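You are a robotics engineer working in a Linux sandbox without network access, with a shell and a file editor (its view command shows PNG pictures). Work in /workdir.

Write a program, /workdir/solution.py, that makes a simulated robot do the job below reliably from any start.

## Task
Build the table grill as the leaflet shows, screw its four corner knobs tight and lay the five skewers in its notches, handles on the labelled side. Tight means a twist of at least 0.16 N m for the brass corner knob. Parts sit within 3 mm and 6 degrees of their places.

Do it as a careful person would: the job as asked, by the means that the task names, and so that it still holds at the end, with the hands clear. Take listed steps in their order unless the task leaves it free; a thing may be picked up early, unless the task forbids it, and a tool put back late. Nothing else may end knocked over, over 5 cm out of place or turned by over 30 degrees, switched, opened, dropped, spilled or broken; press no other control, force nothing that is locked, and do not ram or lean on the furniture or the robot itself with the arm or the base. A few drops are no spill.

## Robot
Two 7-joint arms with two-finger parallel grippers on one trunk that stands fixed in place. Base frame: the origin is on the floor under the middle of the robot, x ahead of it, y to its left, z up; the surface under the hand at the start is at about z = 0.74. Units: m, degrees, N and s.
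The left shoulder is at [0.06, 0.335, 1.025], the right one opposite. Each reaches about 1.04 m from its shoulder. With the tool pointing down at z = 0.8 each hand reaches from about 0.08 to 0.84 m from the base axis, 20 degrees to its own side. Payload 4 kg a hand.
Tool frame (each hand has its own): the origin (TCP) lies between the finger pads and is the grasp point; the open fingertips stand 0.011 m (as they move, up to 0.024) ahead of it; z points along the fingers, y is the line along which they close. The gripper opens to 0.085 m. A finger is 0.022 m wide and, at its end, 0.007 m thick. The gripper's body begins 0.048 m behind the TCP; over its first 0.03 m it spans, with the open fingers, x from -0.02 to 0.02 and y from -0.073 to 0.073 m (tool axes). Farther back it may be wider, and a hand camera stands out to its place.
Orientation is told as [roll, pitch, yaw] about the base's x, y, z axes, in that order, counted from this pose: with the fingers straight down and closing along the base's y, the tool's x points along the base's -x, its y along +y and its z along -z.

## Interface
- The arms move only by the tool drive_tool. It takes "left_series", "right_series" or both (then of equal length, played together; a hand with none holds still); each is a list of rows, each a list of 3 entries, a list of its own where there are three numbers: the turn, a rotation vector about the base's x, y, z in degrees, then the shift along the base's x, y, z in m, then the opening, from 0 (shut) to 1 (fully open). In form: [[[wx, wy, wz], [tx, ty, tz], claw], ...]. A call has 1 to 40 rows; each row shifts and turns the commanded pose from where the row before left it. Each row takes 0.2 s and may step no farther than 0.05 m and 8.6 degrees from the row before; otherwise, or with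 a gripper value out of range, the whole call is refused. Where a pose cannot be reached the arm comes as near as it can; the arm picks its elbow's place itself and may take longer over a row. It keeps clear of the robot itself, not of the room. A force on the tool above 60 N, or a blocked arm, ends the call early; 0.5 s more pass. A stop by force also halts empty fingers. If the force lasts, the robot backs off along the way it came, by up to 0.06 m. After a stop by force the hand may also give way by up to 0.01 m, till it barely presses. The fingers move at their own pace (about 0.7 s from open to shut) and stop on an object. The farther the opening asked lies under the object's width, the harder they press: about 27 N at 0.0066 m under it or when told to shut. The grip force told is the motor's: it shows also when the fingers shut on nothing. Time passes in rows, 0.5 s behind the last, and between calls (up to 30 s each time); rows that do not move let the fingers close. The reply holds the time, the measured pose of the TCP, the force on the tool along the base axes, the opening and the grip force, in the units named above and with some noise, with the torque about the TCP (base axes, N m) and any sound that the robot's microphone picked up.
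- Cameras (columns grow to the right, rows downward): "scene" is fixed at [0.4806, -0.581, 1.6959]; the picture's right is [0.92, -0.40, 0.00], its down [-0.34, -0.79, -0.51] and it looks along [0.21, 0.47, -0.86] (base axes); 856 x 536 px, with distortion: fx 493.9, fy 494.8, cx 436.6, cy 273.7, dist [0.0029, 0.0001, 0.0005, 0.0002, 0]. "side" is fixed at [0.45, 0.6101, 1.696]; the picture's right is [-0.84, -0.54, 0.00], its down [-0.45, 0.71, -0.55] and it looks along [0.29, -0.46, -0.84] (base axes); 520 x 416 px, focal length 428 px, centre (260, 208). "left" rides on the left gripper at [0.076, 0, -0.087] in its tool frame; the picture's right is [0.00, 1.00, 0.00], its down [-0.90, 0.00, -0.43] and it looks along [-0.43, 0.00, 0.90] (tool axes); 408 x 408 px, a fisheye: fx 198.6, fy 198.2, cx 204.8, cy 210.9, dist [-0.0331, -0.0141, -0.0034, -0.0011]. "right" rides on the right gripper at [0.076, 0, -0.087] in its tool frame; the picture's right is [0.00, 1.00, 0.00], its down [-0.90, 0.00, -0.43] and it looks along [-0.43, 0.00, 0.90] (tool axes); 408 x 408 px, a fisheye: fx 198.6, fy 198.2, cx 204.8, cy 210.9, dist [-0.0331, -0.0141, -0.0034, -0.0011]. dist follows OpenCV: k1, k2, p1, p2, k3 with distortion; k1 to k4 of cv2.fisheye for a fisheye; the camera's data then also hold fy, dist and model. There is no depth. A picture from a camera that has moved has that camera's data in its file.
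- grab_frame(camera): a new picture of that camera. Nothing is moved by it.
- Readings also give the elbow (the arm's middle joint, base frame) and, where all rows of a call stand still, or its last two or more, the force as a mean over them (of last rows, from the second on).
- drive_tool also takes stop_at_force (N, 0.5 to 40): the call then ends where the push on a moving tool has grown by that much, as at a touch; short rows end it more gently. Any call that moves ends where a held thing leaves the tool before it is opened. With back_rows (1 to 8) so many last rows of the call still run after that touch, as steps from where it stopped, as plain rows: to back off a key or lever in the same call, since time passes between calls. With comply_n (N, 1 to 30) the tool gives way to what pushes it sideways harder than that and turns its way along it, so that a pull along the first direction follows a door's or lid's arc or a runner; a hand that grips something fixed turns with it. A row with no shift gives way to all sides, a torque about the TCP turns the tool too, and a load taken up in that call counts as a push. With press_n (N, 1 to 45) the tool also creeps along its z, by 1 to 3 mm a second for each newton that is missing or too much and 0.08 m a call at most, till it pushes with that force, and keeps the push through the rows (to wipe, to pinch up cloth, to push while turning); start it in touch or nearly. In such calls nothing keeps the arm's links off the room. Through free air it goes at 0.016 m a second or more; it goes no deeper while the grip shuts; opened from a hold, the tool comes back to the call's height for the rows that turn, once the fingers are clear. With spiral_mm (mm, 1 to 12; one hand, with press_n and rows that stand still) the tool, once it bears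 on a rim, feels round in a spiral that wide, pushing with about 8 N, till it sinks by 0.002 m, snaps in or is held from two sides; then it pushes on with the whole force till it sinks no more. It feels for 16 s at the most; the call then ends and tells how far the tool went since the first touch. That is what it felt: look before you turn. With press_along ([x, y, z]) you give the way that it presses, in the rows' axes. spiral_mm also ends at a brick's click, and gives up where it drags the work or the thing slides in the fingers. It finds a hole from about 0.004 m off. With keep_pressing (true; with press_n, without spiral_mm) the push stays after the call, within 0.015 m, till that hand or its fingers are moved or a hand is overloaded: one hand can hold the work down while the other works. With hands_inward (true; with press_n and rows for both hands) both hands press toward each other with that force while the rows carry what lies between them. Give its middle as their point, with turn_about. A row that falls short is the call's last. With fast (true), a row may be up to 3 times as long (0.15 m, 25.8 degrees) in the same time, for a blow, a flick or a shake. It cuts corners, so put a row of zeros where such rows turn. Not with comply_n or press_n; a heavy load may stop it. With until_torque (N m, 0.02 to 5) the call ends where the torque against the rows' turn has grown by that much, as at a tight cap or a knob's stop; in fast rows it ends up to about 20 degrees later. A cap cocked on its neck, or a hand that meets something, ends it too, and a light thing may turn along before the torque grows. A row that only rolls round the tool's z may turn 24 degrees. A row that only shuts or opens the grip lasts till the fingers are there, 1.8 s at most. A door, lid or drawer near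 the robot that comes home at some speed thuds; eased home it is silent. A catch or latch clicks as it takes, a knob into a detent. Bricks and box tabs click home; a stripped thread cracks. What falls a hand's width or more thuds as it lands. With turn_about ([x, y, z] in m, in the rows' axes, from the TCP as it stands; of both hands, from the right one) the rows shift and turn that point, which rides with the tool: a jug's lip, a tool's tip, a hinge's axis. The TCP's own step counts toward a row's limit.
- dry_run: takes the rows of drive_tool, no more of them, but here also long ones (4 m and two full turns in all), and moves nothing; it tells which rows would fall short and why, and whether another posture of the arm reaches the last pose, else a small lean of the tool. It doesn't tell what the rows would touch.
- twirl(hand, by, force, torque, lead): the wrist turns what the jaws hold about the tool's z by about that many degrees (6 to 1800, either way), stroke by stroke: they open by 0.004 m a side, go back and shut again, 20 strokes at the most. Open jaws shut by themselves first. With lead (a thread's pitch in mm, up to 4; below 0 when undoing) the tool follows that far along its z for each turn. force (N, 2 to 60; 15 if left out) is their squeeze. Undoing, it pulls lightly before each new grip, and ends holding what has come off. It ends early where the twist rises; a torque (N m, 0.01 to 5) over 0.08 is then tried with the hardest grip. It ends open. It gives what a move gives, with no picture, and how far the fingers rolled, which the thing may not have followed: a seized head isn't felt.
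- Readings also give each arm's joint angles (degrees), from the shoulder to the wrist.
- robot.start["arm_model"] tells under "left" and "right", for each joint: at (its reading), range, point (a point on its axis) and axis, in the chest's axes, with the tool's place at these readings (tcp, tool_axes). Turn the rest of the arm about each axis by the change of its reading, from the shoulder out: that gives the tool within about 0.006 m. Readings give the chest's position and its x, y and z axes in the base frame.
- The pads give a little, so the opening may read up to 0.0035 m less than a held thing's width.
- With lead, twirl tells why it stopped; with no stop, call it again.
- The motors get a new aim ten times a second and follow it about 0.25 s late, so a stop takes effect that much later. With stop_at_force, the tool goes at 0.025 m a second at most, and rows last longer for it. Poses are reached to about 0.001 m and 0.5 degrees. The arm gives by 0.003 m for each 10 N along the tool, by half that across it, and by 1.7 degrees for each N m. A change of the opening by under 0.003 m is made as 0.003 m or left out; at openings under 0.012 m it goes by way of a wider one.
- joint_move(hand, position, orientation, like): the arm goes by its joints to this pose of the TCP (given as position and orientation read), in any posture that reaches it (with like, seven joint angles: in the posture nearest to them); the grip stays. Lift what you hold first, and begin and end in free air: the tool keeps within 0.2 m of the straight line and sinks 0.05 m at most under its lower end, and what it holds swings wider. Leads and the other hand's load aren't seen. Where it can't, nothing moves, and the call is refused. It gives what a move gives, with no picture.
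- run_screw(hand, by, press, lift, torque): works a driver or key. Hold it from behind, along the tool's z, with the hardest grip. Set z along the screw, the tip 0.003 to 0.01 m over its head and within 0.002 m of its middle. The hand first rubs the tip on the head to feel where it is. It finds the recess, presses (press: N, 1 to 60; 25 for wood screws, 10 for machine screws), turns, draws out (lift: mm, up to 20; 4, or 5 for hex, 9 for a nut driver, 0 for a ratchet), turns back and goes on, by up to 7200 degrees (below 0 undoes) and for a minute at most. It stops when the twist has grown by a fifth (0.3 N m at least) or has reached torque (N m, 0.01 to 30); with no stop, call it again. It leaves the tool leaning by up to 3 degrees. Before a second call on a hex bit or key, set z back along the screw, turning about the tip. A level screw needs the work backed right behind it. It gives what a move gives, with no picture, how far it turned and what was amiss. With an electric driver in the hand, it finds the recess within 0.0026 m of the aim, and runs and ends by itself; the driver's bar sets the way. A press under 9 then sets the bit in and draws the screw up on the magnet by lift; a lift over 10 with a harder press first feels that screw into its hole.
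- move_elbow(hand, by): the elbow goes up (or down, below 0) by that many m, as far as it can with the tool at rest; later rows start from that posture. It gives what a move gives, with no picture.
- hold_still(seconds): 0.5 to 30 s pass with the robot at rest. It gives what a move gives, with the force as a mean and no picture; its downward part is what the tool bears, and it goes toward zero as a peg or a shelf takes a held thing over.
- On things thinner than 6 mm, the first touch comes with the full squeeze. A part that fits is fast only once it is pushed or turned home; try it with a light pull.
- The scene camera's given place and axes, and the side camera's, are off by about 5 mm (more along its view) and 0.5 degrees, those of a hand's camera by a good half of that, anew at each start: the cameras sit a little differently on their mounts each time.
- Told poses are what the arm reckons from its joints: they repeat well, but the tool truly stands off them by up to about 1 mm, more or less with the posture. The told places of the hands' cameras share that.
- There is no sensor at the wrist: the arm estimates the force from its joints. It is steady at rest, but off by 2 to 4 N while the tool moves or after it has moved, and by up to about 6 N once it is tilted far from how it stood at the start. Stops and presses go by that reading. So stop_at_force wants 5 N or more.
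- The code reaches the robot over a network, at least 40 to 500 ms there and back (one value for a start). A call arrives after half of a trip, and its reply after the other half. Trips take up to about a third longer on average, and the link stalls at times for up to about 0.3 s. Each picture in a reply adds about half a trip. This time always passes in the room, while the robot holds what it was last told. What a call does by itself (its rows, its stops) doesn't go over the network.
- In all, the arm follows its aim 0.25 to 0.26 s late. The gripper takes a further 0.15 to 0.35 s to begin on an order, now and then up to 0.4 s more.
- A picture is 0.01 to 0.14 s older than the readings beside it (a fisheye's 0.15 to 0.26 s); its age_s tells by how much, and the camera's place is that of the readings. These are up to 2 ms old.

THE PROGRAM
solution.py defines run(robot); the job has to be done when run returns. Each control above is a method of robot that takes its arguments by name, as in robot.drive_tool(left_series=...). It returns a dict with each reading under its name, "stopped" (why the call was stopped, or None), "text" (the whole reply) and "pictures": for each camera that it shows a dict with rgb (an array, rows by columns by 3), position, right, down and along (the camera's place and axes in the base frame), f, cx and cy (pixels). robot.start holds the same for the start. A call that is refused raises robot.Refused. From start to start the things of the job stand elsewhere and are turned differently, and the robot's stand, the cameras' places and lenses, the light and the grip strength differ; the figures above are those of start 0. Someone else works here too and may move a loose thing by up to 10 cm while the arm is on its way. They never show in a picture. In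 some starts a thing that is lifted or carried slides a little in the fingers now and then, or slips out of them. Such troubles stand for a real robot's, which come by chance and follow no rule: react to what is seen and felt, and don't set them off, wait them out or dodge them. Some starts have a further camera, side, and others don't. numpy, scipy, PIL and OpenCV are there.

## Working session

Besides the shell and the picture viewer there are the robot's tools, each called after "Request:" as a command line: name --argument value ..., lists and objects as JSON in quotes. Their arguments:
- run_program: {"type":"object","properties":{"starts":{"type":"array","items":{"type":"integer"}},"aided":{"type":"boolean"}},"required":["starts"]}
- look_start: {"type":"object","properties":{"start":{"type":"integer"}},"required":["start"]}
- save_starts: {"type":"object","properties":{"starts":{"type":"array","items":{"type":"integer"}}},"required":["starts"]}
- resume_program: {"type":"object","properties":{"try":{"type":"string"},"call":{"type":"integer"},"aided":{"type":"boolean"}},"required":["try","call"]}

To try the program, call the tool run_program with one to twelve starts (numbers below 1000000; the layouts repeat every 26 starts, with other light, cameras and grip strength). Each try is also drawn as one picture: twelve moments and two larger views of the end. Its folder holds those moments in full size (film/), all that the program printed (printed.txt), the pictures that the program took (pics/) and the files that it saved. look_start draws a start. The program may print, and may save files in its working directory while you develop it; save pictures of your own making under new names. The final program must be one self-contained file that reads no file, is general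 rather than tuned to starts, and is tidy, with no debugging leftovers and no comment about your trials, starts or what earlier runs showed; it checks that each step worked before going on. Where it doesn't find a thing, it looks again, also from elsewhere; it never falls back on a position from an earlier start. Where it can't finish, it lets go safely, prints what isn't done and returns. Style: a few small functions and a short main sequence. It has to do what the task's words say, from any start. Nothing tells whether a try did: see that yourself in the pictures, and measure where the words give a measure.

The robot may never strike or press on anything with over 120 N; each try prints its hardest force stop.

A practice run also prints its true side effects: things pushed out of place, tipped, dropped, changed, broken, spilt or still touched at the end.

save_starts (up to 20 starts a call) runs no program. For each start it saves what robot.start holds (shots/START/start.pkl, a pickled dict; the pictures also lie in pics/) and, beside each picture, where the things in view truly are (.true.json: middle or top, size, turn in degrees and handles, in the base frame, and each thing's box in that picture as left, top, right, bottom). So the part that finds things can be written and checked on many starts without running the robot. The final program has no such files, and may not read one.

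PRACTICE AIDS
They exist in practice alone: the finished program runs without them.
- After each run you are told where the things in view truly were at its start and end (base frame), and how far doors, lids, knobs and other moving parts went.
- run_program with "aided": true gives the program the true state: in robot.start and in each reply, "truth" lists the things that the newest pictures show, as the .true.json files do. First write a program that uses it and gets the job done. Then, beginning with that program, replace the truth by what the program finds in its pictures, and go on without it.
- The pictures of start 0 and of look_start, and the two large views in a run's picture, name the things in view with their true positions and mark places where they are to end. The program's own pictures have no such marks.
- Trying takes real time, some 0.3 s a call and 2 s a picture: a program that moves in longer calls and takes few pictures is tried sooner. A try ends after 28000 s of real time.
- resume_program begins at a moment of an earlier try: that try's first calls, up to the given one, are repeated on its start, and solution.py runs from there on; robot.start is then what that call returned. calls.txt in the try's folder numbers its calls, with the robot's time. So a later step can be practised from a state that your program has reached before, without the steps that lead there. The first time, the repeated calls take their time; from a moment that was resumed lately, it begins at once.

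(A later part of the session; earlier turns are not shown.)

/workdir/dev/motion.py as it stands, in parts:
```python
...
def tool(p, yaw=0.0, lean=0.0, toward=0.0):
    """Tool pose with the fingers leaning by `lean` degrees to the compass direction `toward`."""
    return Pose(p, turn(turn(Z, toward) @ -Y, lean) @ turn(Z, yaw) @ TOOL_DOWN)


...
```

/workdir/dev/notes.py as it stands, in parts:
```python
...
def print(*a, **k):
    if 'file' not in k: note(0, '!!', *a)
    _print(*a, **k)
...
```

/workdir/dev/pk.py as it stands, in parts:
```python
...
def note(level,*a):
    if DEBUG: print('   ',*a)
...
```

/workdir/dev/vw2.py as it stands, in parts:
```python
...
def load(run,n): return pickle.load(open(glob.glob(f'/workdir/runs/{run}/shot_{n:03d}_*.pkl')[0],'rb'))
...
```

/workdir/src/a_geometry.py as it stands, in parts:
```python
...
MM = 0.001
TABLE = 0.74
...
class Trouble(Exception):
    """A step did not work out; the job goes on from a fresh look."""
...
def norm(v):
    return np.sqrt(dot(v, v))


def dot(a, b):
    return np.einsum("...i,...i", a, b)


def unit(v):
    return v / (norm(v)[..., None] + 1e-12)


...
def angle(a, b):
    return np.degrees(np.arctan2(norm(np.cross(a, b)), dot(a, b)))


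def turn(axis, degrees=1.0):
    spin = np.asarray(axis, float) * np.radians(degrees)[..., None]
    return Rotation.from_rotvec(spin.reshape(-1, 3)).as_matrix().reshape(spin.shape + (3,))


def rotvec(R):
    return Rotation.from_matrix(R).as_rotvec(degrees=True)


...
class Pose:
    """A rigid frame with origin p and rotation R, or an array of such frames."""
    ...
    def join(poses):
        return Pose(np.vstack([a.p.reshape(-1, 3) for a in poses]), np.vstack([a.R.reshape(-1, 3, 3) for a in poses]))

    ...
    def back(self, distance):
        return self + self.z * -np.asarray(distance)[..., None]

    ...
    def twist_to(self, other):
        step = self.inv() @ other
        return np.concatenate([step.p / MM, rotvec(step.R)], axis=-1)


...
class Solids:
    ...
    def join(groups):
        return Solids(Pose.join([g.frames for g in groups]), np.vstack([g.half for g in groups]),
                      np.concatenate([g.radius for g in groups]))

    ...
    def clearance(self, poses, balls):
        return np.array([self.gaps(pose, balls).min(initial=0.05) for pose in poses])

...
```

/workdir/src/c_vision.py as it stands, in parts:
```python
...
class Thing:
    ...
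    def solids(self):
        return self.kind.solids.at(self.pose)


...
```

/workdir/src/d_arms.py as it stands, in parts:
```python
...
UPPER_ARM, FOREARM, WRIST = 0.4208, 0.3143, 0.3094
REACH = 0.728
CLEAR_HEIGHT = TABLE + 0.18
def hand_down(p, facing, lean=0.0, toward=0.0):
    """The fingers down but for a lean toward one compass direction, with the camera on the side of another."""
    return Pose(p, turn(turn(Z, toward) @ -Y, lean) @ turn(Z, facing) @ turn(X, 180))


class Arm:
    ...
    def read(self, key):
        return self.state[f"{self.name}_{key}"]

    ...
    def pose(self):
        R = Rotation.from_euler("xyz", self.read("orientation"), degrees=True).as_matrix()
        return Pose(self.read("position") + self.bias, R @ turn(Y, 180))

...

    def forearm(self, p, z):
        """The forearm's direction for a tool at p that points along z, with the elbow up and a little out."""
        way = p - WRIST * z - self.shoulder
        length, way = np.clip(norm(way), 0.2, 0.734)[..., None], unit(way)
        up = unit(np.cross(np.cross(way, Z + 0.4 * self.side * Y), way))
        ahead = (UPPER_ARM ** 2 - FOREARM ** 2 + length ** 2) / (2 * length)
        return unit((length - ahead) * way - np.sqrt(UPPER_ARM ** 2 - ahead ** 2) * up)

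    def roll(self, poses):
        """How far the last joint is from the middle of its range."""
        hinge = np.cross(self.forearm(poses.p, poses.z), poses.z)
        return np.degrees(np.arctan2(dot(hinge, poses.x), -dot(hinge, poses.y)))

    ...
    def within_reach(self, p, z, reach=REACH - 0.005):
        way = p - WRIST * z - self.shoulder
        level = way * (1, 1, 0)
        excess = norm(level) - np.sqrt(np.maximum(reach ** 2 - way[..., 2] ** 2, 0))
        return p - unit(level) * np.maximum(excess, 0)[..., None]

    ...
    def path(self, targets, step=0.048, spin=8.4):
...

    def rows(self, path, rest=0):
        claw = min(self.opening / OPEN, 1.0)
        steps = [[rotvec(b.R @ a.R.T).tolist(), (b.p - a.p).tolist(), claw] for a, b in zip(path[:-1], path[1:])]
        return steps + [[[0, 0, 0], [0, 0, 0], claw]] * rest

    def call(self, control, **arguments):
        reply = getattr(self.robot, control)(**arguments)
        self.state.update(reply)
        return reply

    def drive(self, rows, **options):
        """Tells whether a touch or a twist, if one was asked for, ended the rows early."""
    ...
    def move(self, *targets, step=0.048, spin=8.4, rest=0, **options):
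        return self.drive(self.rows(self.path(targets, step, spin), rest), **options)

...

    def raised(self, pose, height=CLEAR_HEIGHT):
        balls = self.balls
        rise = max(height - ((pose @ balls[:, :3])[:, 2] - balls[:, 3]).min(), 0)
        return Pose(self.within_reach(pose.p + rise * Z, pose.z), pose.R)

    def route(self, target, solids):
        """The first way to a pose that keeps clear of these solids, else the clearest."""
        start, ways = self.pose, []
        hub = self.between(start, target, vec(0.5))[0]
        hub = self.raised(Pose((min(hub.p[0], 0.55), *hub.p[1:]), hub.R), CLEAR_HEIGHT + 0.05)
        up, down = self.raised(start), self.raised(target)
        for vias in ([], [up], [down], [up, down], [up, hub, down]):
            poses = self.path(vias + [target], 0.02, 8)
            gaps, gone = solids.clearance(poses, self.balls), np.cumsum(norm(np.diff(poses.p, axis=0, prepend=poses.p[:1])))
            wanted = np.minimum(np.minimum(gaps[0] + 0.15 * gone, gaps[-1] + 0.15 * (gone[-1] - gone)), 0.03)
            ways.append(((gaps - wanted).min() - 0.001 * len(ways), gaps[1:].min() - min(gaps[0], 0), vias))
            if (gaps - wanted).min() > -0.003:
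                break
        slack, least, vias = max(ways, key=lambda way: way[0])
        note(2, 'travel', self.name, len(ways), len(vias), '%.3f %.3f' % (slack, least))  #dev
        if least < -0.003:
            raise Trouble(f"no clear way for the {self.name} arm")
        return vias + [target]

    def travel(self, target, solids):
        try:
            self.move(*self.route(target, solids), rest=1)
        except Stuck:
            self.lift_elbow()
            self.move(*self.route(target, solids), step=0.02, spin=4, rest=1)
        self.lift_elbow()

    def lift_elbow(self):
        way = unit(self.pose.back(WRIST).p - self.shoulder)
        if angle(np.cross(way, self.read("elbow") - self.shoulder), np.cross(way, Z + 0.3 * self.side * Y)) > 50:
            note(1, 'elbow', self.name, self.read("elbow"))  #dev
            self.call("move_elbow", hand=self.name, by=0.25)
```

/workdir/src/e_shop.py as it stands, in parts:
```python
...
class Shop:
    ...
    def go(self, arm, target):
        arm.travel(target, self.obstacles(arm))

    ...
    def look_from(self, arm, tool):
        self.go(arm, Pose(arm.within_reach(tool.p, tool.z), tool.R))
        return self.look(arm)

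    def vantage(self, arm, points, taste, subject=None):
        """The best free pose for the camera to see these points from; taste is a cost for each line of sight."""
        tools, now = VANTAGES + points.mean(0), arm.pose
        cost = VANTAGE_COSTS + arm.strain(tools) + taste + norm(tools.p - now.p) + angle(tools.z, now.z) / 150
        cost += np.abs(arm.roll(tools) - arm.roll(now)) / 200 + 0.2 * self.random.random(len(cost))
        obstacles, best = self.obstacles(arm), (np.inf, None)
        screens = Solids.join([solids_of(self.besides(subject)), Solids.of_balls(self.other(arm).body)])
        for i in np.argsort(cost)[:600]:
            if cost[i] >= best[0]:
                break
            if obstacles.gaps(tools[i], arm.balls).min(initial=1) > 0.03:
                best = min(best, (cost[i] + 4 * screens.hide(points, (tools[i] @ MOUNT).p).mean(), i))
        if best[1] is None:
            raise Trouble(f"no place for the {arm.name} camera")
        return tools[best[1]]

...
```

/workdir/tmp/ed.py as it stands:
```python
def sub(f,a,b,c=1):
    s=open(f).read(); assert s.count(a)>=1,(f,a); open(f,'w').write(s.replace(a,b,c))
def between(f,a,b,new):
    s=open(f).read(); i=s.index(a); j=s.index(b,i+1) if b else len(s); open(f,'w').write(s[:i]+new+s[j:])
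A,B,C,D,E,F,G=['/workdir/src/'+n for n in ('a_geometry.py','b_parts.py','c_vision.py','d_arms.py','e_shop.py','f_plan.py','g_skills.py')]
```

View /workdir/runs/019_start1/film.png

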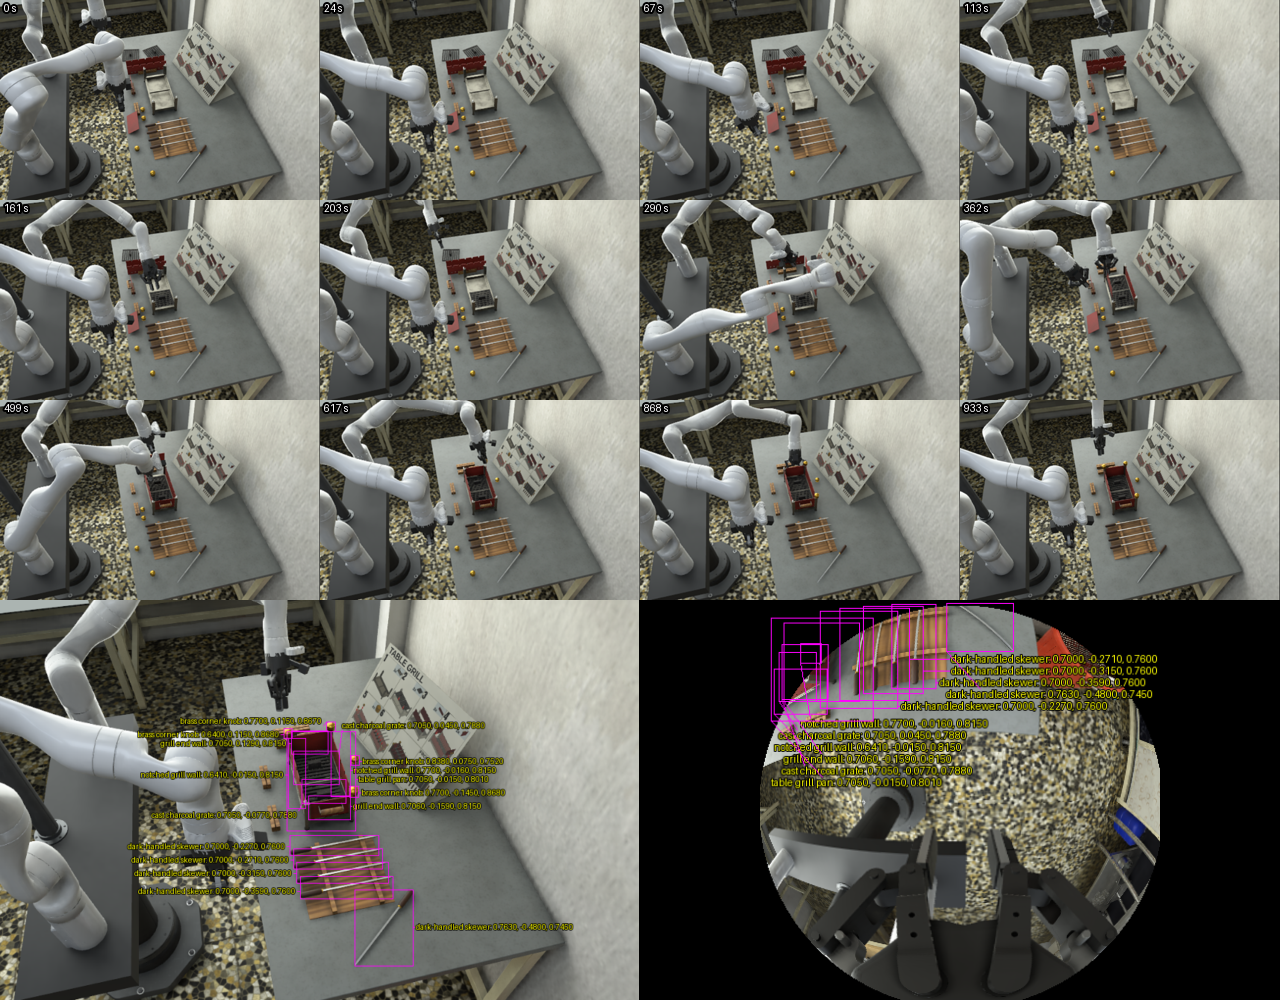

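```bash
cd /workdir; cat > tmp/a1.py <<'EOF'
import sys; sys.path.insert(0,'/workdir/dev')
import pk; from pk import *
rows=[]
for f in sorted(glob.glob('/workdir/runs/01[89]*/p*.pkl')):
    d=pickle.load(open(f,'rb')); st=d['state']; a=Arm(None,st,d['arm']); P=a.pose; j=np.array(a.read('joint angles'))
    w=P.back(WRIST).p; way=unit(w-a.shoulder); e=np.cross(way,a.read('elbow')-a.shoulder); n=np.cross(way,Z)
    sw=np.degrees(np.arctan2(dot(np.cross(n,e),way),dot(n,e)))*-a.side
    fa=unit(w-a.read('elbow'))
    rows.append((a.side,sw,a.roll(P),j[6],angle(a.forearm(P.p,P.z),P.z),j[5],norm(w-a.shoulder),j[4]*a.side,j[2]*a.side,int(f[-7:-4])))
r=np.array(rows); np.save('/workdir/tmp/arm.npy',r); q=[0,1,5,25,50,75,95,99,100]
for s in (1,-1):
    m=r[r[:,0]==s]; print(s,len(m)); print(' swivel',np.percentile(m[:,1],q)); print(' j7-roll',np.percentile((m[:,3]-m[:,2]+180)%360-180,q),np.corrcoef(m[:,2],m[:,3])[0,1]); print(' j6-bend',np.percentile(m[:,5]-m[:,4],q)); print(' j7',np.percentile(m[:,3],q),'j6',np.percentile(m[:,5],q))
m=r[(r[:,0]==1)&(r[:,9]<=20)]
for n in (1,2,3,4,5,16,17,18,19,20): print(n,np.median(m[m[:,9]==n],0)[1:9])
import matplotlib
EOF
python3 tmp/a1.py 2>&1 | grep -v matplotlib; cat dev/e11.py; grep -h -i "twirl\|rolled" runs/016_start1*/printed.txt runs/015*/printed.txt | cut -c1-300 | head -20
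```

```text
1 457
 swivel [-35.7 -30.  -17.8  -2.1   8.   21.1  36.9  44.1  60.1]
 j7-roll [-173.2 -170.  -140.4  -63.5  -18.4   63.6  162.3  173.8  177.9] -0.9334188917154274
 j6-bend [-55.5 -50.  -16.7  -4.   -1.7   0.5   5.    6.9  15.1]
 j7 [-133.5  -85.8  -56.1  -21.4    2.7   51.6  108.1  170.   175.3] j6 [-22.4 -17.1  18.   45.1  57.3  66.3  81.7  87.4 109.1]
-1 341
 swivel [-40.6 -27.7 -12.9   5.7  17.3  29.1  48.3  57.3  62.4]
 j7-roll [-35.4 -27.9 -21.   -3.9   3.2  10.6  34.6  89.6 117.1] 0.9545728655088638
 j6-bend [-55.2 -52.1 -18.3  -3.8  -0.8   0.8   7.7  14.   26.7]
 j7 [-130.1  -96.6  -59.8  -24.9   -9.8   41.8   85.6  170.9  174.2] j6 [-22.1 -19.4  17.1  43.8  54.2  64.6  81.9  92.8 101.5]
1 [ -5.1  59.2 -10.8  40.4  27.1   0.4  -0.7  15.9]
2 [-2.5 18.7  2.7 50.4 46.6  0.6 -4.3  4.7]
3 [ 2.7 12.6  6.3 46.9 44.1  0.6 -1.  -2.6]
4 [  4.8  19.9  17.3  30.7  26.1   0.4  -4.3 -14. ]
5 [  20.1 -111.1  117.7   45.1   45.6    0.5   -3.5  -38.6]
16 [ 21.9 -71.6  75.6  18.8  18.4   0.5  26.2 -33.4]
17 [-4.5 37.6 27.9 24.9  4.5  0.5  9.6 10.3]
18 [ -6.2 129.9   0.9  32.7 -17.9   0.4 -14.9  13.2]
19 [-29.4 118.4 -33.6  36.2  23.8   0.5 -38.1  45.9]
20 [   8.8 -171.5  172.6   25.1   16.7    0.5   80.6  -14. ]
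Traceback (most recent call last):
  File "/workdir/tmp/a1.py", line 15, in <module>
import time
MOUNT=Pose((0.0763,0,-0.0866),np.array([[0,1,0],[-0.9028,0,-0.43],[-0.43,0,0.9028]]).T)
def cam_at(p,facing,lean=25,toward=None):
    t=tool((0,0,0),facing+180,lean,facing if toward is None else toward); return t+(vec(*p)-(t@MOUNT).p)
def aim_at(target,d,facing,lean,toward):
    t=tool((0,0,0),facing+180,lean,toward); return t+(target-(t@MOUNT)@(d*unit(vec(0,-0.14,1))))
def run(robot):
    g=Rig(robot); L,R=g.left,g.right; t0=time.time()
    P=Pose(g.truth('pan')[0][0]).at_height(0.74)
    L.claw=R.claw=0
    L.move(tool((0.42,0.42,1.05),180)); R.move(tool((0.42,-0.42,1.05),180)); g.shot('scene','all')
    for a in (L,R):
        s=a.side
        for x,y,f in ((0.56,0.52,30),(0.80,0.46,10),(0.78,0.2,-15),(0.54,0.16,-30)):
            a.move(cam_at((x,s*y,1.06),s*f),rest=2); g.shot(a.name,'survey')
        n=0
        for f,lean,to in ((-120,35,-40),(-70,40,-20),(-20,50,-20),(30,35,-10),(80,40,-20)):
            t=aim_at(P@vec(0,0,0.05),0.25,s*f,lean,s*to)
            w=t.p-0.3094*t.R[:,2]-a.shoulder; d=np.linalg.norm(w)
            if d>0.72: t=t-w*[1,1,0]*(d-0.72)/d*1.1
            t=t.at_height(max(t.p[2],0.915))
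            a.move(t,rest=2); g.shot(a.name,'cal')
        a.move(tool((0.42,0.42*s,1.05),180))
    print('real',time.time()-t0)
>> twirl 64.1 None | position: [0.6397, -0.1458, 0.8822] / orientation: [-0.5, 0.6, 179.0] / force: [0.8, 0.4, 2.0] / mean force: [0.76, 0.37, 1.91] / ft_torque: [-0.09, -0.14, 0.07] / finger_gap: 0.0353 / grip_force: 0.1 / fingers rolled: 360.0 / strokes: 4
>> twirl 96.9 None | position: [0.6394, -0.1463, 0.882] / orientation: [-1.0, 0.7, 178.9] / force: [-1.4, -0.9, 1.9] / mean force: [-1.34, -1.17, 2.05] / ft_torque: [0.06, -0.34, 0.03] / finger_gap: 0.0353 / grip_force: 0.0 / fingers rolled: 360.0 / strokes: 4
>> twirl 128.7 None | position: [0.6398, -0.1462, 0.8816] / orientation: [-1.2, 0.7, 179.0] / force: [-0.8, 0.5, 0.7] / mean force: [-0.85, 0.54, 0.62] / ft_torque: [-0.2, -0.25, 0.06] / finger_gap: 0.0353 / grip_force: 0.0 / fingers rolled: 360.0 / strokes: 4
>> twirl 161.4 None | position: [0.6401, -0.1461, 0.8811] / orientation: [-1.6, 0.5, 179.1] / force: [-1.4, -0.6, 2.2] / mean force: [-1.3, -0.83, 2.02] / ft_torque: [0.0, -0.28, 0.02] / finger_gap: 0.0353 / grip_force: 0.1 / fingers rolled: 360.0 / strokes: 4
>> twirl 205.6 the grip shut on nothing | position: [0.7636, -0.1454, 0.8857] / orientation: [5.4, 14.1, -159.4] / force: [-3.1, 0.5, 1.3] / mean force: [-3.42, 0.09, 2.18] / ft_torque: [-0.25, -0.28, -0.01] / finger_gap: 0.0 / grip_force: 22.0 / heard: thud / fingers rolled: 160.0 / strokes: 2 / st
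>> twirl 207.7 the jaws are shut, and hold nothing | position: [0.7639, -0.1455, 0.8858] / orientation: [5.4, 14.1, -159.4] / force: [-2.9, 0.6, 0.7] / mean force: [-3.0, 0.72, 0.79] / ft_torque: [-0.22, -0.3, -0.01] / finger_gap: 0.0 / grip_force: 21.6 / fingers rolled: 0.0 / strokes: 0 / stopped: 
>> twirl 209.9 the jaws are shut, and hold nothing | position: [0.7639, -0.1455, 0.8858] / orientation: [5.4, 14.1, -159.4] / force: [-3.0, 0.6, 0.5] / mean force: [-2.95, 0.66, 0.67] / ft_torque: [-0.24, -0.33, -0.01] / finger_gap: 0.0 / grip_force: 22.4 / fingers rolled: 0.0 / strokes: 0 / stopped
>> twirl 212.1 the jaws are shut, and hold nothing | position: [0.7639, -0.1455, 0.8858] / orientation: [5.4, 14.1, -159.4] / force: [-2.9, 0.7, 0.7] / mean force: [-2.95, 0.67, 0.67] / ft_torque: [-0.25, -0.3, -0.01] / finger_gap: 0.0 / grip_force: 21.9 / fingers rolled: 0.0 / strokes: 0 / stopped:
>> twirl 69.0 None | position: [0.6402, -0.1449, 0.8832] / orientation: [0.1, -0.4, 179.8] / force: [-0.7, -0.8, 0.2] / mean force: [-0.64, -0.84, 0.28] / ft_torque: [0.31, -0.12, -0.05] / finger_gap: 0.0352 / grip_force: 0.2 / fingers rolled: 360.0 / strokes: 4
>> twirl 101.7 None | position: [0.6404, -0.1448, 0.8819] / orientation: [0.4, -0.1, 179.8] / force: [-0.8, -1.2, -1.1] / mean force: [-0.87, -1.02, -1.11] / ft_torque: [0.41, -0.13, 0.03] / finger_gap: 0.0352 / grip_force: 0.2 / fingers rolled: 360.0 / strokes: 4
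>> twirl 134.4 None | position: [0.6394, -0.1446, 0.8814] / orientation: [0.9, 0.1, 179.5] / force: [0.2, -1.3, 0.1] / mean force: [0.25, -1.38, 0.12] / ft_torque: [0.36, 0.01, -0.18] / finger_gap: 0.0352 / grip_force: 0.0 / fingers rolled: 360.0 / strokes: 4
>> twirl 168.2 None | position: [0.6391, -0.1446, 0.881] / orientation: [1.0, 0.1, 179.4] / force: [-0.3, -1.3, 0.2] / mean force: [-0.29, -1.24, 0.19] / ft_torque: [0.38, -0.13, 0.02] / finger_gap: 0.0352 / grip_force: 0.1 / fingers rolled: 360.0 / strokes: 4
>> twirl 260.7 None | position: [0.7657, -0.1449, 0.8841] / orientation: [0.5, 14.8, 179.8] / force: [1.2, -1.3, -1.2] / mean force: [1.17, -1.59, -1.24] / ft_torque: [0.39, 0.14, 0.0] / finger_gap: 0.0364 / grip_force: 0.1 / fingers rolled: 360.0 / strokes: 6
>> twirl 306.4 None | position: [0.7659, -0.1448, 0.8831] / orientation: [0.1, 15.0, 179.9] / force: [1.1, -0.5, -0.7] / mean force: [1.23, -1.1, -1.14] / ft_torque: [0.21, 0.09, -0.11] / finger_gap: 0.0352 / grip_force: 0.1 / fingers rolled: 360.0 / strokes: 6
>> twirl 351.0 None | position: [0.7657, -0.1439, 0.8818] / orientation: [1.4, 14.6, 179.5] / force: [0.4, -0.2, -0.9] / mean force: [0.5, -1.02, -1.4] / ft_torque: [0.08, 0.0, -0.01] / finger_gap: 0.0352 / grip_force: 0.1 / fingers rolled: 360.0 / strokes: 6
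>> twirl 396.7 None | position: [0.7662, -0.1444, 0.8812] / orientation: [1.8, 14.5, 178.9] / force: [-0.4, -0.5, -1.1] / mean force: [-0.28, -0.49, -1.44] / ft_torque: [0.24, -0.09, 0.16] / finger_gap: 0.0352 / grip_force: 0.1 / fingers rolled: 360.0 / strokes: 6
>> twirl 65.4 None | position: [0.6397, -0.1459, 0.8838] / orientation: [-0.5, -0.1, -179.9] / force: [-1.6, 1.3, -0.9] / mean force: [-1.53, 1.48, -1.08] / ft_torque: [-0.25, -0.21, 0.02] / finger_gap: 0.0356 / grip_force: 0.0 / fingers rolled: 360.0 / strokes: 4
>> twirl 98.1 None | position: [0.6396, -0.146, 0.8837] / orientation: [-1.0, 0.3, 179.4] / force: [-0.7, 0.6, -0.6] / mean force: [-0.8, 0.75, -0.88] / ft_torque: [-0.25, -0.07, -0.01] / finger_gap: 0.0356 / grip_force: 0.0 / fingers rolled: 360.0 / strokes: 4
>> twirl 130.6 None | position: [0.6388, -0.1459, 0.8826] / orientation: [-1.3, 0.2, 179.4] / force: [-0.4, 0.4, -1.1] / mean force: [-0.36, 0.36, -0.83] / ft_torque: [-0.12, -0.02, 0.03] / finger_gap: 0.0351 / grip_force: 0.1 / fingers rolled: 360.0 / strokes: 4
>> twirl 163.5 None | position: [0.6384, -0.1463, 0.8817] / orientation: [-1.7, 0.2, 179.1] / force: [-0.8, 1.1, 0.6] / mean force: [-0.66, 1.22, 0.73] / ft_torque: [-0.25, 0.03, 0.0] / finger_gap: 0.0351 / grip_force: 0.0 / fingers rolled: 360.0 / strokes: 4
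```

```bash
cd /workdir; grep -v travel runs/019_start11/log.txt | awk '$1>=555 && $1<675' | cut -c1-130; grep "  pan " runs/019_start19/log.txt | awk '$1>=500 && $1<600' | cut -c1-130; S=1.5 python3 dev/pk.py 019_start19 84 85 88 89 95 96
```

```text
 568 c 39 p77     pan 0.52 pan [705. -15. 801.] err [-0.3  0.2 -0. ] yaw 0.0 tilt 0.0/0.0
 568 c 40 p77   refined 0.63 0.53 end wall [ 701. -161.  812.] err [-4.9 -2.4 -3. ] yaw 0.2 tilt 0.9/1.0
 568 c 40 p77 misfit end wall 1.28
 568 c 40 p77 plan end wall right 1.1 True [554.  65. 778.] lean 15 slant 0
 576 c 40 p79   refined 0.30 0.57 end wall [540.  64. 779.] err [-0.7 -0.7  0.8] yaw 0.1 tilt 1.2/1.0
 576 c 41 p79 plan end wall right 3.1 True [554.  64. 779.] lean 15 slant 0
 581 c 41 p80   refined 0.65 0.61 end wall [540.  66. 787.] err [-0.9  0.9  9.1] yaw 0.2 tilt 2.3/1.0
 591 c 41 p80   gap 0.002 short [-0.2  0.3 -0.1]
 606 c 41 p82     pan 0.61 pan [705. -15. 801.] err [-0.   0.2 -0. ] yaw 0.0 tilt 0.0/0.0
 606 c 42 p82   slid [ 3.  -0.2 -8.2 -0.5 -2.3 -0.4] 0.80
 606 c 42 p82   held end wall [ 706. -158.  904.] err [-0.1  0.2  0.6] yaw -0.3 tilt 2.2/2.0
 606 c 42 p82   line up 0.097 [ 2.3  1.3 -8.2  0.5 -2.2 -0.4]
 610 c 42 p84     pan 0.63 pan [705. -15. 801.] err [-0.1  0.2 -0. ] yaw 0.0 tilt 0.0/0.0
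 610 c 42 p84   slid [-0.   0.3 -0.3 -0.2  0.1 -0. ] 0.82
 610 c 42 p84   held end wall [ 705. -158.  912.] err [-0.7  0.7  0.6] yaw 0.2 tilt 0.2/0.0
 610 c 42 p84   line up 0.097 [ 0.2  0.5 -0.4  0.1  0.2  0.1]
 621 c 43 p86     pan 0.62 pan [705. -15. 801.] err [-0.1  0.2 -0. ] yaw 0.0 tilt 0.0/0.0
 621 c 43 p86   slid [-0.1  0.1  0.3  0.  -0.2 -0.1] 0.78
 621 c 43 p86   held end wall [ 705. -159.  890.] err [-0.5  0.1  0.9] yaw -0.4 tilt 0.3/0.0
 621 c 43 p86   line up 0.075 [ 0.8 -0.  -0.1  0.  -0.3 -0.4]
 633 c 43 p88     pan 0.63 pan [705. -15. 801.] err [-0.1  0.2 -0. ] yaw 0.0 tilt 0.0/0.0
 633 c 43 p88   slid [-0.3 -0.2 -0.3 -0.2  0.3 -0. ] 0.71
 633 c 43 p88   held end wall [ 705. -158.  885.] err [-0.7  0.7  0.4] yaw -0.3 tilt 0.4/0.0
 633 c 43 p88   feet [70.3 70.7] [ 0.3  0.8  4.5  0.4  0.2 -0.3] [-0.4, -1.4, 4.2]
 639 c 44 p90     pan 0.62 pan [705. -15. 801.] err [-0.3  0.1 -0. ] yaw -0.1 tilt 0.0/0.0
 639 c 44 p90   slid [0.4 0.2 0.3 0.1 0.  0.1] 0.76
 639 c 44 p90   held end wall [ 705. -159.  890.] err [-0.4  0.1  1.1] yaw 0.2 tilt 0.3/0.0
 639 c 44 p90   line up 0.075 [-0.1  0.1  0.2  0.3  0.2  0.2]
 651 c 44 p92     pan 0.61 pan [705. -15. 801.] err [-0.4  0.1 -0. ] yaw -0.0 tilt 0.0/0.0
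 651 c 45 p92   slid [-0.1 -0.2 -0.2 -0.1  0.3 -0.1] 0.71
 651 c 45 p92   held end wall [ 704. -158.  885.] err [-0.5  0.6  0.4] yaw -0.2 tilt 0.3/0.0
 651 c 45 p92   feet [70.4 70.6] [-0.1  0.6  4.5  0.3  0.1 -0.2] [-0.5, -0.9, 4.6]
 657 c 45 p94     pan 0.62 pan [705. -15. 801.] err [-0.3  0.1 -0. ] yaw -0.1 tilt 0.0/0.0
 657 c 46 p94   slid [ 0.3  0.1  0.2 -0.  -0.2  0.3] 0.78
 657 c 46 p94   held end wall [ 705. -159.  891.] err [-1.1 -0.1  0.7] yaw -0.4 tilt 0.5/0.0
 657 c 46 p94   line up 0.075 [ 0.5 -0.1  0.7  0.1 -0.5  0.7]
 669 c 46 p96     pan 0.61 pan [705. -15. 801.] err [-0.2  0.4 -0. ] yaw 0.0 tilt 0.0/0.0
 669 c 46 p96   slid [-0.2 -0.2 -0.5 -0.1  0.4 -0.3] 0.71
 669 c 46 p96   held end wall [ 705. -158.  885.] err [-0.8  0.5  0.3] yaw -0.6 tilt 0.0/1.0
 669 c 46 p96   feet [70.2 70.3] [ 0.5  0.1  4.3  0.   0.  -0.7] [-1.8, -1.9, 3.0]
 669 c 46 p96 !! 669 s: the end wall did not go in
 507 c 47 p83     pan 0.51 pan [705. -15. 801.] err [-0.  -0.2 -0. ] yaw -0.0 tilt 0.0/0.0
 511 c 48 p85     pan 0.54 pan [705. -15. 801.] err [ 0.1 -0.1  0. ] yaw -0.1 tilt 0.0/0.0
 518 c 49 p87     pan 0.52 pan [705. -15. 801.] err [ 0.3 -0.  -0. ] yaw -0.0 tilt 0.0/0.0
 528 c 49 p89     pan 0.53 pan [705. -15. 801.] err [ 0.1 -0.1 -0. ] yaw -0.0 tilt 0.0/0.0
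 583 c 51 p94     pan 0.54 pan [705. -15. 801.] err [ 0.1 -0.  -0. ] yaw 0.0 tilt 0.0/0.0
 590 c 52 p96     pan 0.51 pan [705. -15. 801.] err [-0.  -0.3 -0. ] yaw 0.1 tilt 0.0/0.0
 594 c 53 p98     pan 0.53 pan [705. -15. 801.] err [ 0.  -0.1 -0. ] yaw 0.0 tilt 0.0/0.0
 598 c 53 p100     pan 0.52 pan [705. -15. 801.] err [ 0.1 -0.2 -0. ] yaw 0.0 tilt 0.0/0.0
```

View /workdir/tmp/o.png

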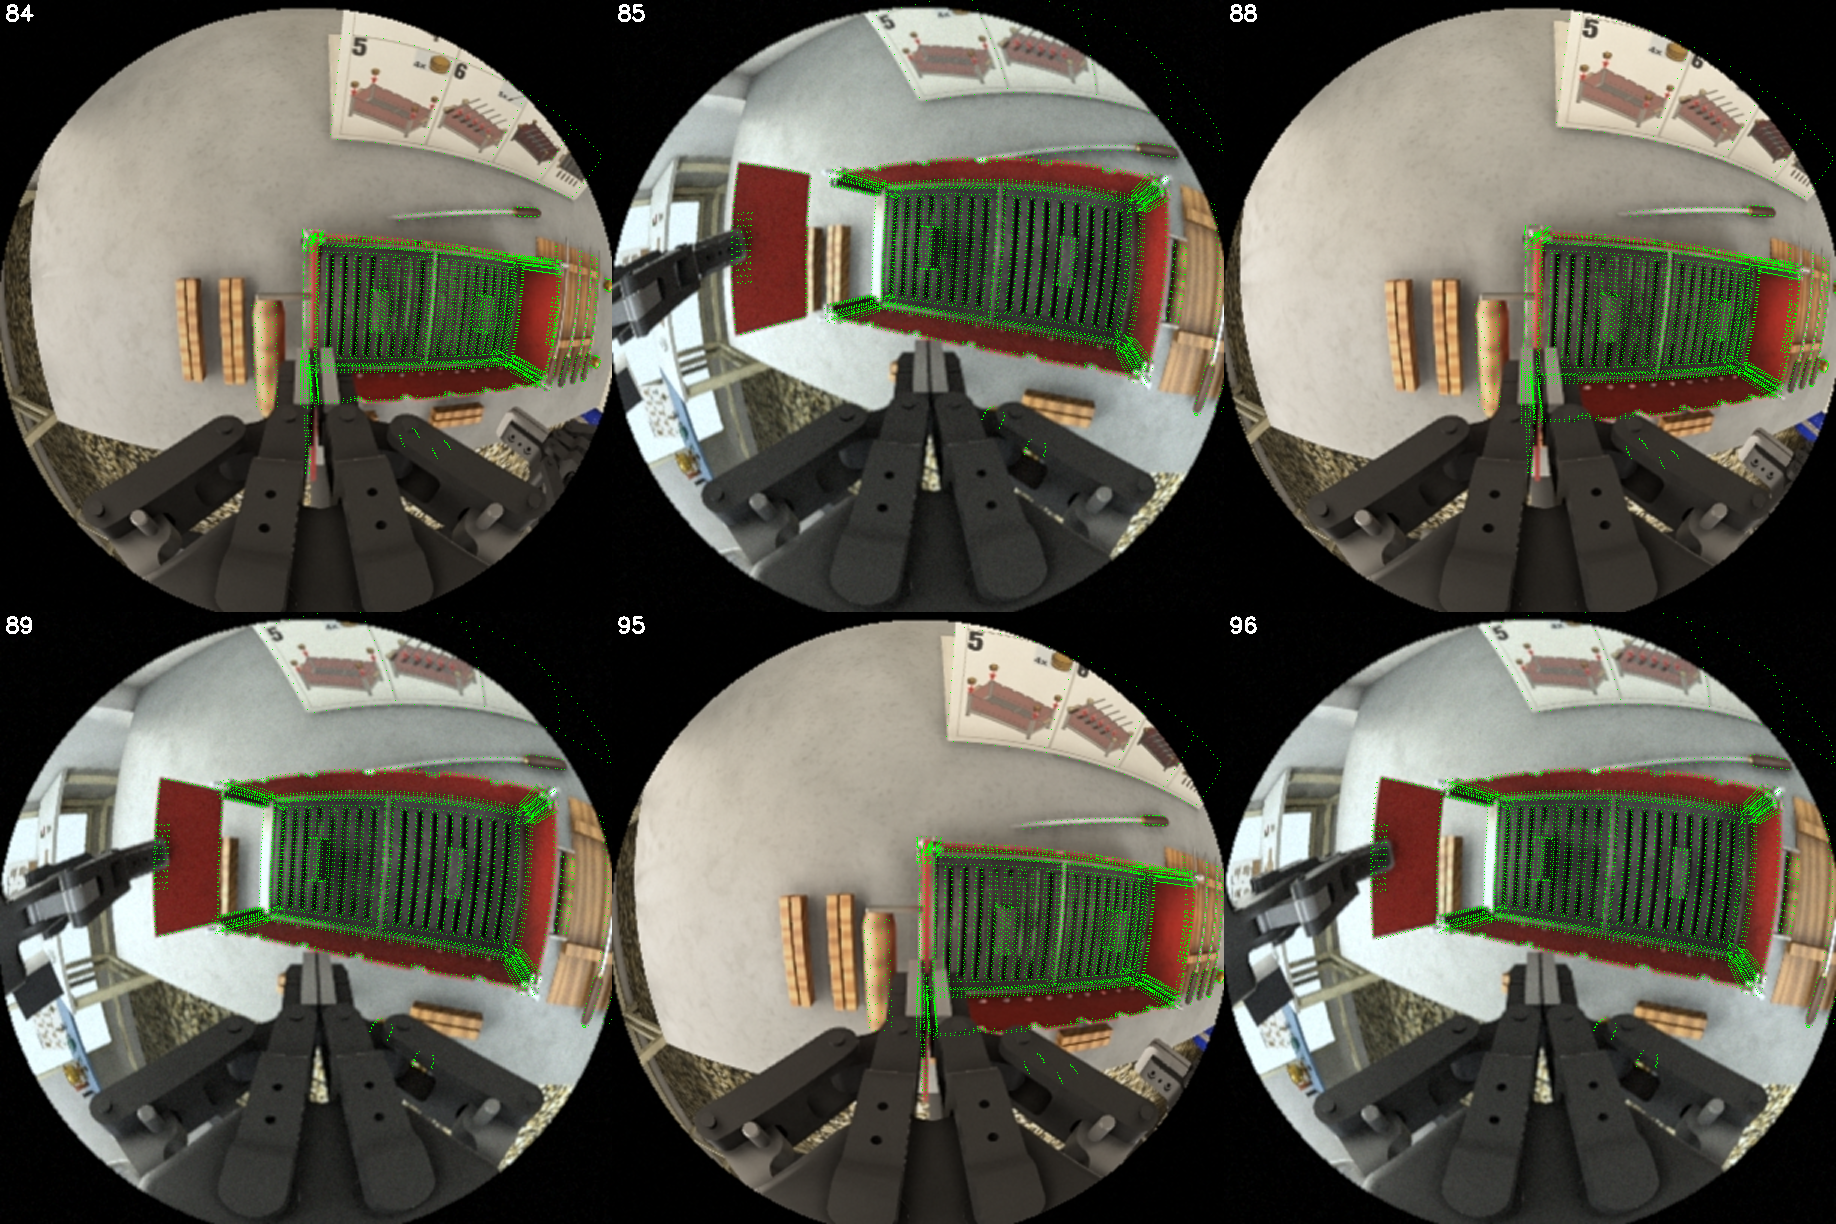

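```bash
cd /workdir; python3 - <<'EOF'
import sys; sys.path.insert(0,'/workdir/tmp')
from ed import *
between(D,"    def forearm(","    def rows(",'''    def posture(self, poses):
        """For tool poses, with the elbow up and a little out: the reach to the wrist, and in degrees
        the wrist's bend, the forearm's roll and the hand's whole twist against the elbow's hinge."""
        way = poses.back(WRIST).p - self.shoulder
        reach, way = norm(way), unit(way)
        hinge, length = unit(np.cross(Z + 0.2 * self.side * Y, way)), np.clip(reach, 0.2, 0.734)[..., None]
        ahead = (UPPER_ARM ** 2 - FOREARM ** 2 + length ** 2) / (2 * length)
        forearm = unit((length - ahead) * way - np.sqrt(UPPER_ARM ** 2 - ahead ** 2) * np.cross(way, hinge))
        roll = np.degrees(np.arctan2(dot(hinge, poses.z), dot(np.cross(hinge, forearm), poses.z)))
        hinge = hinge - (forearm + poses.z) * (dot(hinge, poses.z) / (1 + dot(forearm, poses.z)))[..., None]
        return reach, angle(forearm, poses.z), roll, np.degrees(np.arctan2(dot(hinge, poses.x), -dot(hinge, poses.y)))

    def strain(self, poses):
        """How awkward tool poses are for this arm; endless where it can't take them."""
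        reach, bend, roll, twist = self.posture(poses)
        wrist, spin = poses.back(WRIST).p, np.abs(twist) + 0.6 * np.abs(roll)
        able = (reach < REACH) & (reach > 0.3) & (bend < 106) & (bend > 20) & (spin < 155)
        able &= (wrist[..., 0] > 0.25) & (wrist[..., 1] * self.side > -0.2) & (wrist[..., 2] > TABLE + 0.1)
        cost = 2 * np.exp((reach - REACH) / 0.012) + np.exp((bend - 106) / 8) + np.exp((30 - bend) / 8)
        return np.where(able, cost + 1.5 * np.exp((spin - 155) / 15), np.inf)

    def eased(self, pose):
        """A pose drawn in toward the shoulder as far as it takes to make it an easy one."""
        pulls = np.linspace(0, 0.2, 21)
        poses = pose + pulls[:, None] * unit((self.shoulder - pose.back(WRIST).p) * (1, 1, 0))
        return poses[(self.strain(poses) + 30 * pulls).argmin()]

    def between(self, start, end, t, twist):
        """Poses on the way from one with that twist: the wrist goes straight, and the hand turns the way it is free to."""
        tilt = unit(np.cross(start.z, end.z)) * angle(start.z, end.z)
        roll = rotvec((turn(tilt) @ start.R).T @ end.R)[2]
        roll += 360 * np.round((self.posture(end)[3] - twist - roll) / 360)
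        R = turn(tilt, t) @ start.R @ turn(Z, t * roll)
        return Pose(start.back(WRIST).p + t[:, None] * (end.back(WRIST).p - start.back(WRIST).p), R).back(-WRIST)

    def path(self, targets, step=0.048, spin=8.4):
        joints = self.read("joint angles")
        chain, twist, t = [self.pose[None]], -self.side * (joints[4] + joints[6]), np.linspace(0, 1, 81)
        for target in targets:
            poses = self.between(chain[-1][-1], target, t, twist)
            steps, reach = poses[:-1].twist_to(poses[1:]), self.posture(poses)[0]
            elbow = np.sqrt(np.maximum(UPPER_ARM + FOREARM - reach, 0)) / 0.06
            need = np.max([norm(steps[:, :3]) * MM / step, norm(steps[:, 3:]) / spin, np.abs(np.diff(elbow))], axis=0)
            gone = np.cumsum(np.r_[0, need + 1e-6])
            ticks = np.interp(np.linspace(0, gone[-1], int(gone[-1]) + 2), gone, t)
            chain.append(self.between(chain[-1][-1], target, ticks[1:], twist))
            twist = self.posture(target)[3]
        return Pose.join(chain)

''')
between(D,"    def raised(",None,'''    def raised(self, pose, height=CLEAR_HEIGHT):
        balls = self.balls
        return self.eased(pose + Z * max(height - ((pose @ balls[:, :3])[:, 2] - balls[:, 3]).min(), 0))

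    def route(self, target, solids):
        """The first way to a pose that keeps clear of these solids and of the joints' ends, else the clearest."""
        start, ways = self.pose, []
        direct = self.path([target], 0.02, 2)
        middle = direct[len(direct) // 2]
        hub = self.raised(Pose((min(middle.p[0], 0.55), *middle.p[1:]), turn(np.cross(middle.z, -Z), 50) @ middle.R), CLEAR_HEIGHT + 0.05)
        up, down = self.raised(start), self.raised(target)
        out, into = self.eased(start.back(0.05)), self.eased(target.back(0.05))
        for vias in ([], [up], [down], [up, down], [up, hub, down], [out, self.raised(out), self.raised(into), into]):
            poses = self.path(vias + [target], 0.02, 8)
            gaps, gone = solids.clearance(poses, self.balls), np.cumsum(norm(np.diff(poses.p, axis=0, prepend=poses.p[:1])))
            wanted = np.minimum(np.minimum(gaps[0] + 0.15 * gone, gaps[-1] + 0.15 * (gone[-1] - gone)), 0.03)
            slack = (gaps - wanted).min() - 0.02 * (self.posture(poses)[1].max() > 112)
            ways.append((slack - 0.001 * len(ways), gaps[1:].min() - min(gaps[0], 0), vias))
            if slack > -0.003:
                break
        slack, least, vias = max(ways, key=lambda way: way[0])
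        note(2, 'travel', self.name, len(ways), len(vias), '%.3f %.3f' % (slack, least))  #dev
        if least < -0.003:
            raise Trouble(f"no clear way for the {self.name} arm")
        return vias + [target]

    def travel(self, target, solids):
        try:
            self.move(*self.route(target, solids), rest=1)
        except Stuck:
            self.unwind()
            self.move(*self.route(target, solids), step=0.03, spin=6, rest=1)
        self.lift_elbow()

    def unwind(self):
        """Goes by the joints to an easy posture, high above where the hand is."""
        facing = np.degrees(np.arctan2(self.pose.x[1], self.pose.x[0])).clip(-60, 60)
        goal = self.raised(hand_down(self.pose.p, facing), CLEAR_HEIGHT + 0.1)
        orientation = Rotation.from_matrix(goal.R @ turn(Y, 180)).as_euler("xyz", degrees=True)
        self.call("joint_move", hand=self.name, position=goal.p.tolist(), orientation=orientation.tolist(), like=[0, 40, 0, 75, 0, 65, 0])

    def lift_elbow(self):
        way = unit(self.pose.back(WRIST).p - self.shoulder)
        if angle(np.cross(way, self.read("elbow") - self.shoulder), np.cross(way, Z + 0.2 * self.side * Y)) > 50:
            note(1, 'elbow', self.name, self.read("elbow"))  #dev
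            self.call("move_elbow", hand=self.name, by=0.25)
''')
sub(D,'''        reply = getattr(self.robot, control)(**arguments)
''','''        try:
            reply = getattr(self.robot, control)(**arguments)
        except self.robot.Refused as refusal:
            raise Trouble(f"{control} was refused: {refusal}")
''')
sub(E,"self.go(arm, Pose(arm.within_reach(tool.p, tool.z), tool.R))","self.go(arm, arm.eased(tool))")
sub(E,"np.abs(arm.roll(tools) - arm.roll(now)) / 200","np.abs(arm.posture(tools)[3] - arm.posture(now)[3]) / 200")
EOF
cat > tmp/a1.py <<'EOF'
import sys; sys.path.insert(0,'/workdir/dev')
import pk; from pk import *
rows=[]
for f in sorted(glob.glob('/workdir/runs/01[89]*/p*.pkl')):
    d=pickle.load(open(f,'rb')); st=d['state']; a=Arm(None,st,d['arm']); P=a.pose; j=np.array(a.read('joint angles'))
    rows.append((a.side,*a.posture(P),*j[4:],a.strain(P),int(f[-7:-4])))
r=np.array(rows); q=[0,1,5,25,50,75,95,99,100]
for s in (1,-1):
    m=r[r[:,0]==s]
    for sg in (1,-1): print(s,sg,np.percentile(-s*(m[:,7]+sg*m[:,5])-m[:,4],q))
    print(np.corrcoef(m[:,3],m[:,5])[0,1]); ok=np.isfinite(m[:,8]); print('j7 able',np.percentile(np.abs(m[ok,7]),q),'j6',np.percentile(m[ok,6],q),ok.mean())
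m=r[(r[:,0]==1)&(r[:,9]<=20)]
for n in (1,2,3,4,5,16,17,18,19,20): print(n,np.median(m[m[:,9]==n],0)[1:9])
P=hand_down((0.6,0.2,0.9),0); print(a.posture(P)[3],a.posture(P@Pose(R=turn(Z,10)))[3])
EOF
python3 tmp/a1.py
```

```text
1 1 [-364.5 -358.6  -13.8   -4.7    0.5    5.8   13.4   19.4   23.7]
1 -1 [-203.6 -189.7  -66.6  -18.1   11.1   45.2   96.1  153.9  253.9]
0.5439234518621037
j7 able [  0.1   0.6   2.1  10.5  25.9  52.4  86.6 118.9 133.5] j6 [-22.4 -17.4  26.2  46.2  57.8  66.9  81.6  85.9 101.9] 0.9059080962800875
-1 1 [-28.7 -17.3  -9.7  -0.8   2.2   8.   20.9 363.5 376. ]
-1 -1 [-205.9 -163.6 -109.3  -64.3  -33.8   -4.9   46.8  188.5  199.7]
-0.4546375423240868
j7 able [  0.1   0.6   5.   14.5  26.5  51.8  85.6 111.2 174.2] j6 [-22.1 -19.5  26.6  44.2  54.6  65.3  82.1  93.1 101.5] 0.9237536656891495
1 [  0.4  32.5  36.2   9.4  -0.7  27.1 -10.8   0.7]
2 [ 0.6 47.5 16.4 -6.2 -4.3 46.6  2.7  0.1]
3 [ 0.6 44.5 13.4 -9.9 -1.  44.1  6.3  0.2]
4 [  0.4  26.5  14.1 -13.1  -4.3  26.1  17.3   1.5]
5 [   0.5   46.1  -13.7 -111.9   -3.5   45.6  117.7    0.3]
16 [  0.5  16.6   0.8 -98.   26.2  18.4  75.6   inf]
17 [  0.5  17.4  78.6 -44.3   9.6   4.5  27.9   inf]
18 [  0.4  26.8 131.4   7.9 -14.9 -17.9   0.9   1.5]
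19 [  0.5  30.5  55.3  57.  -38.1  23.8 -33.6   1. ]
20 [  0.5  17.8  79.3 106.   80.6  16.7 172.6   inf]
-37.32008813764686 -47.320088137646856
```

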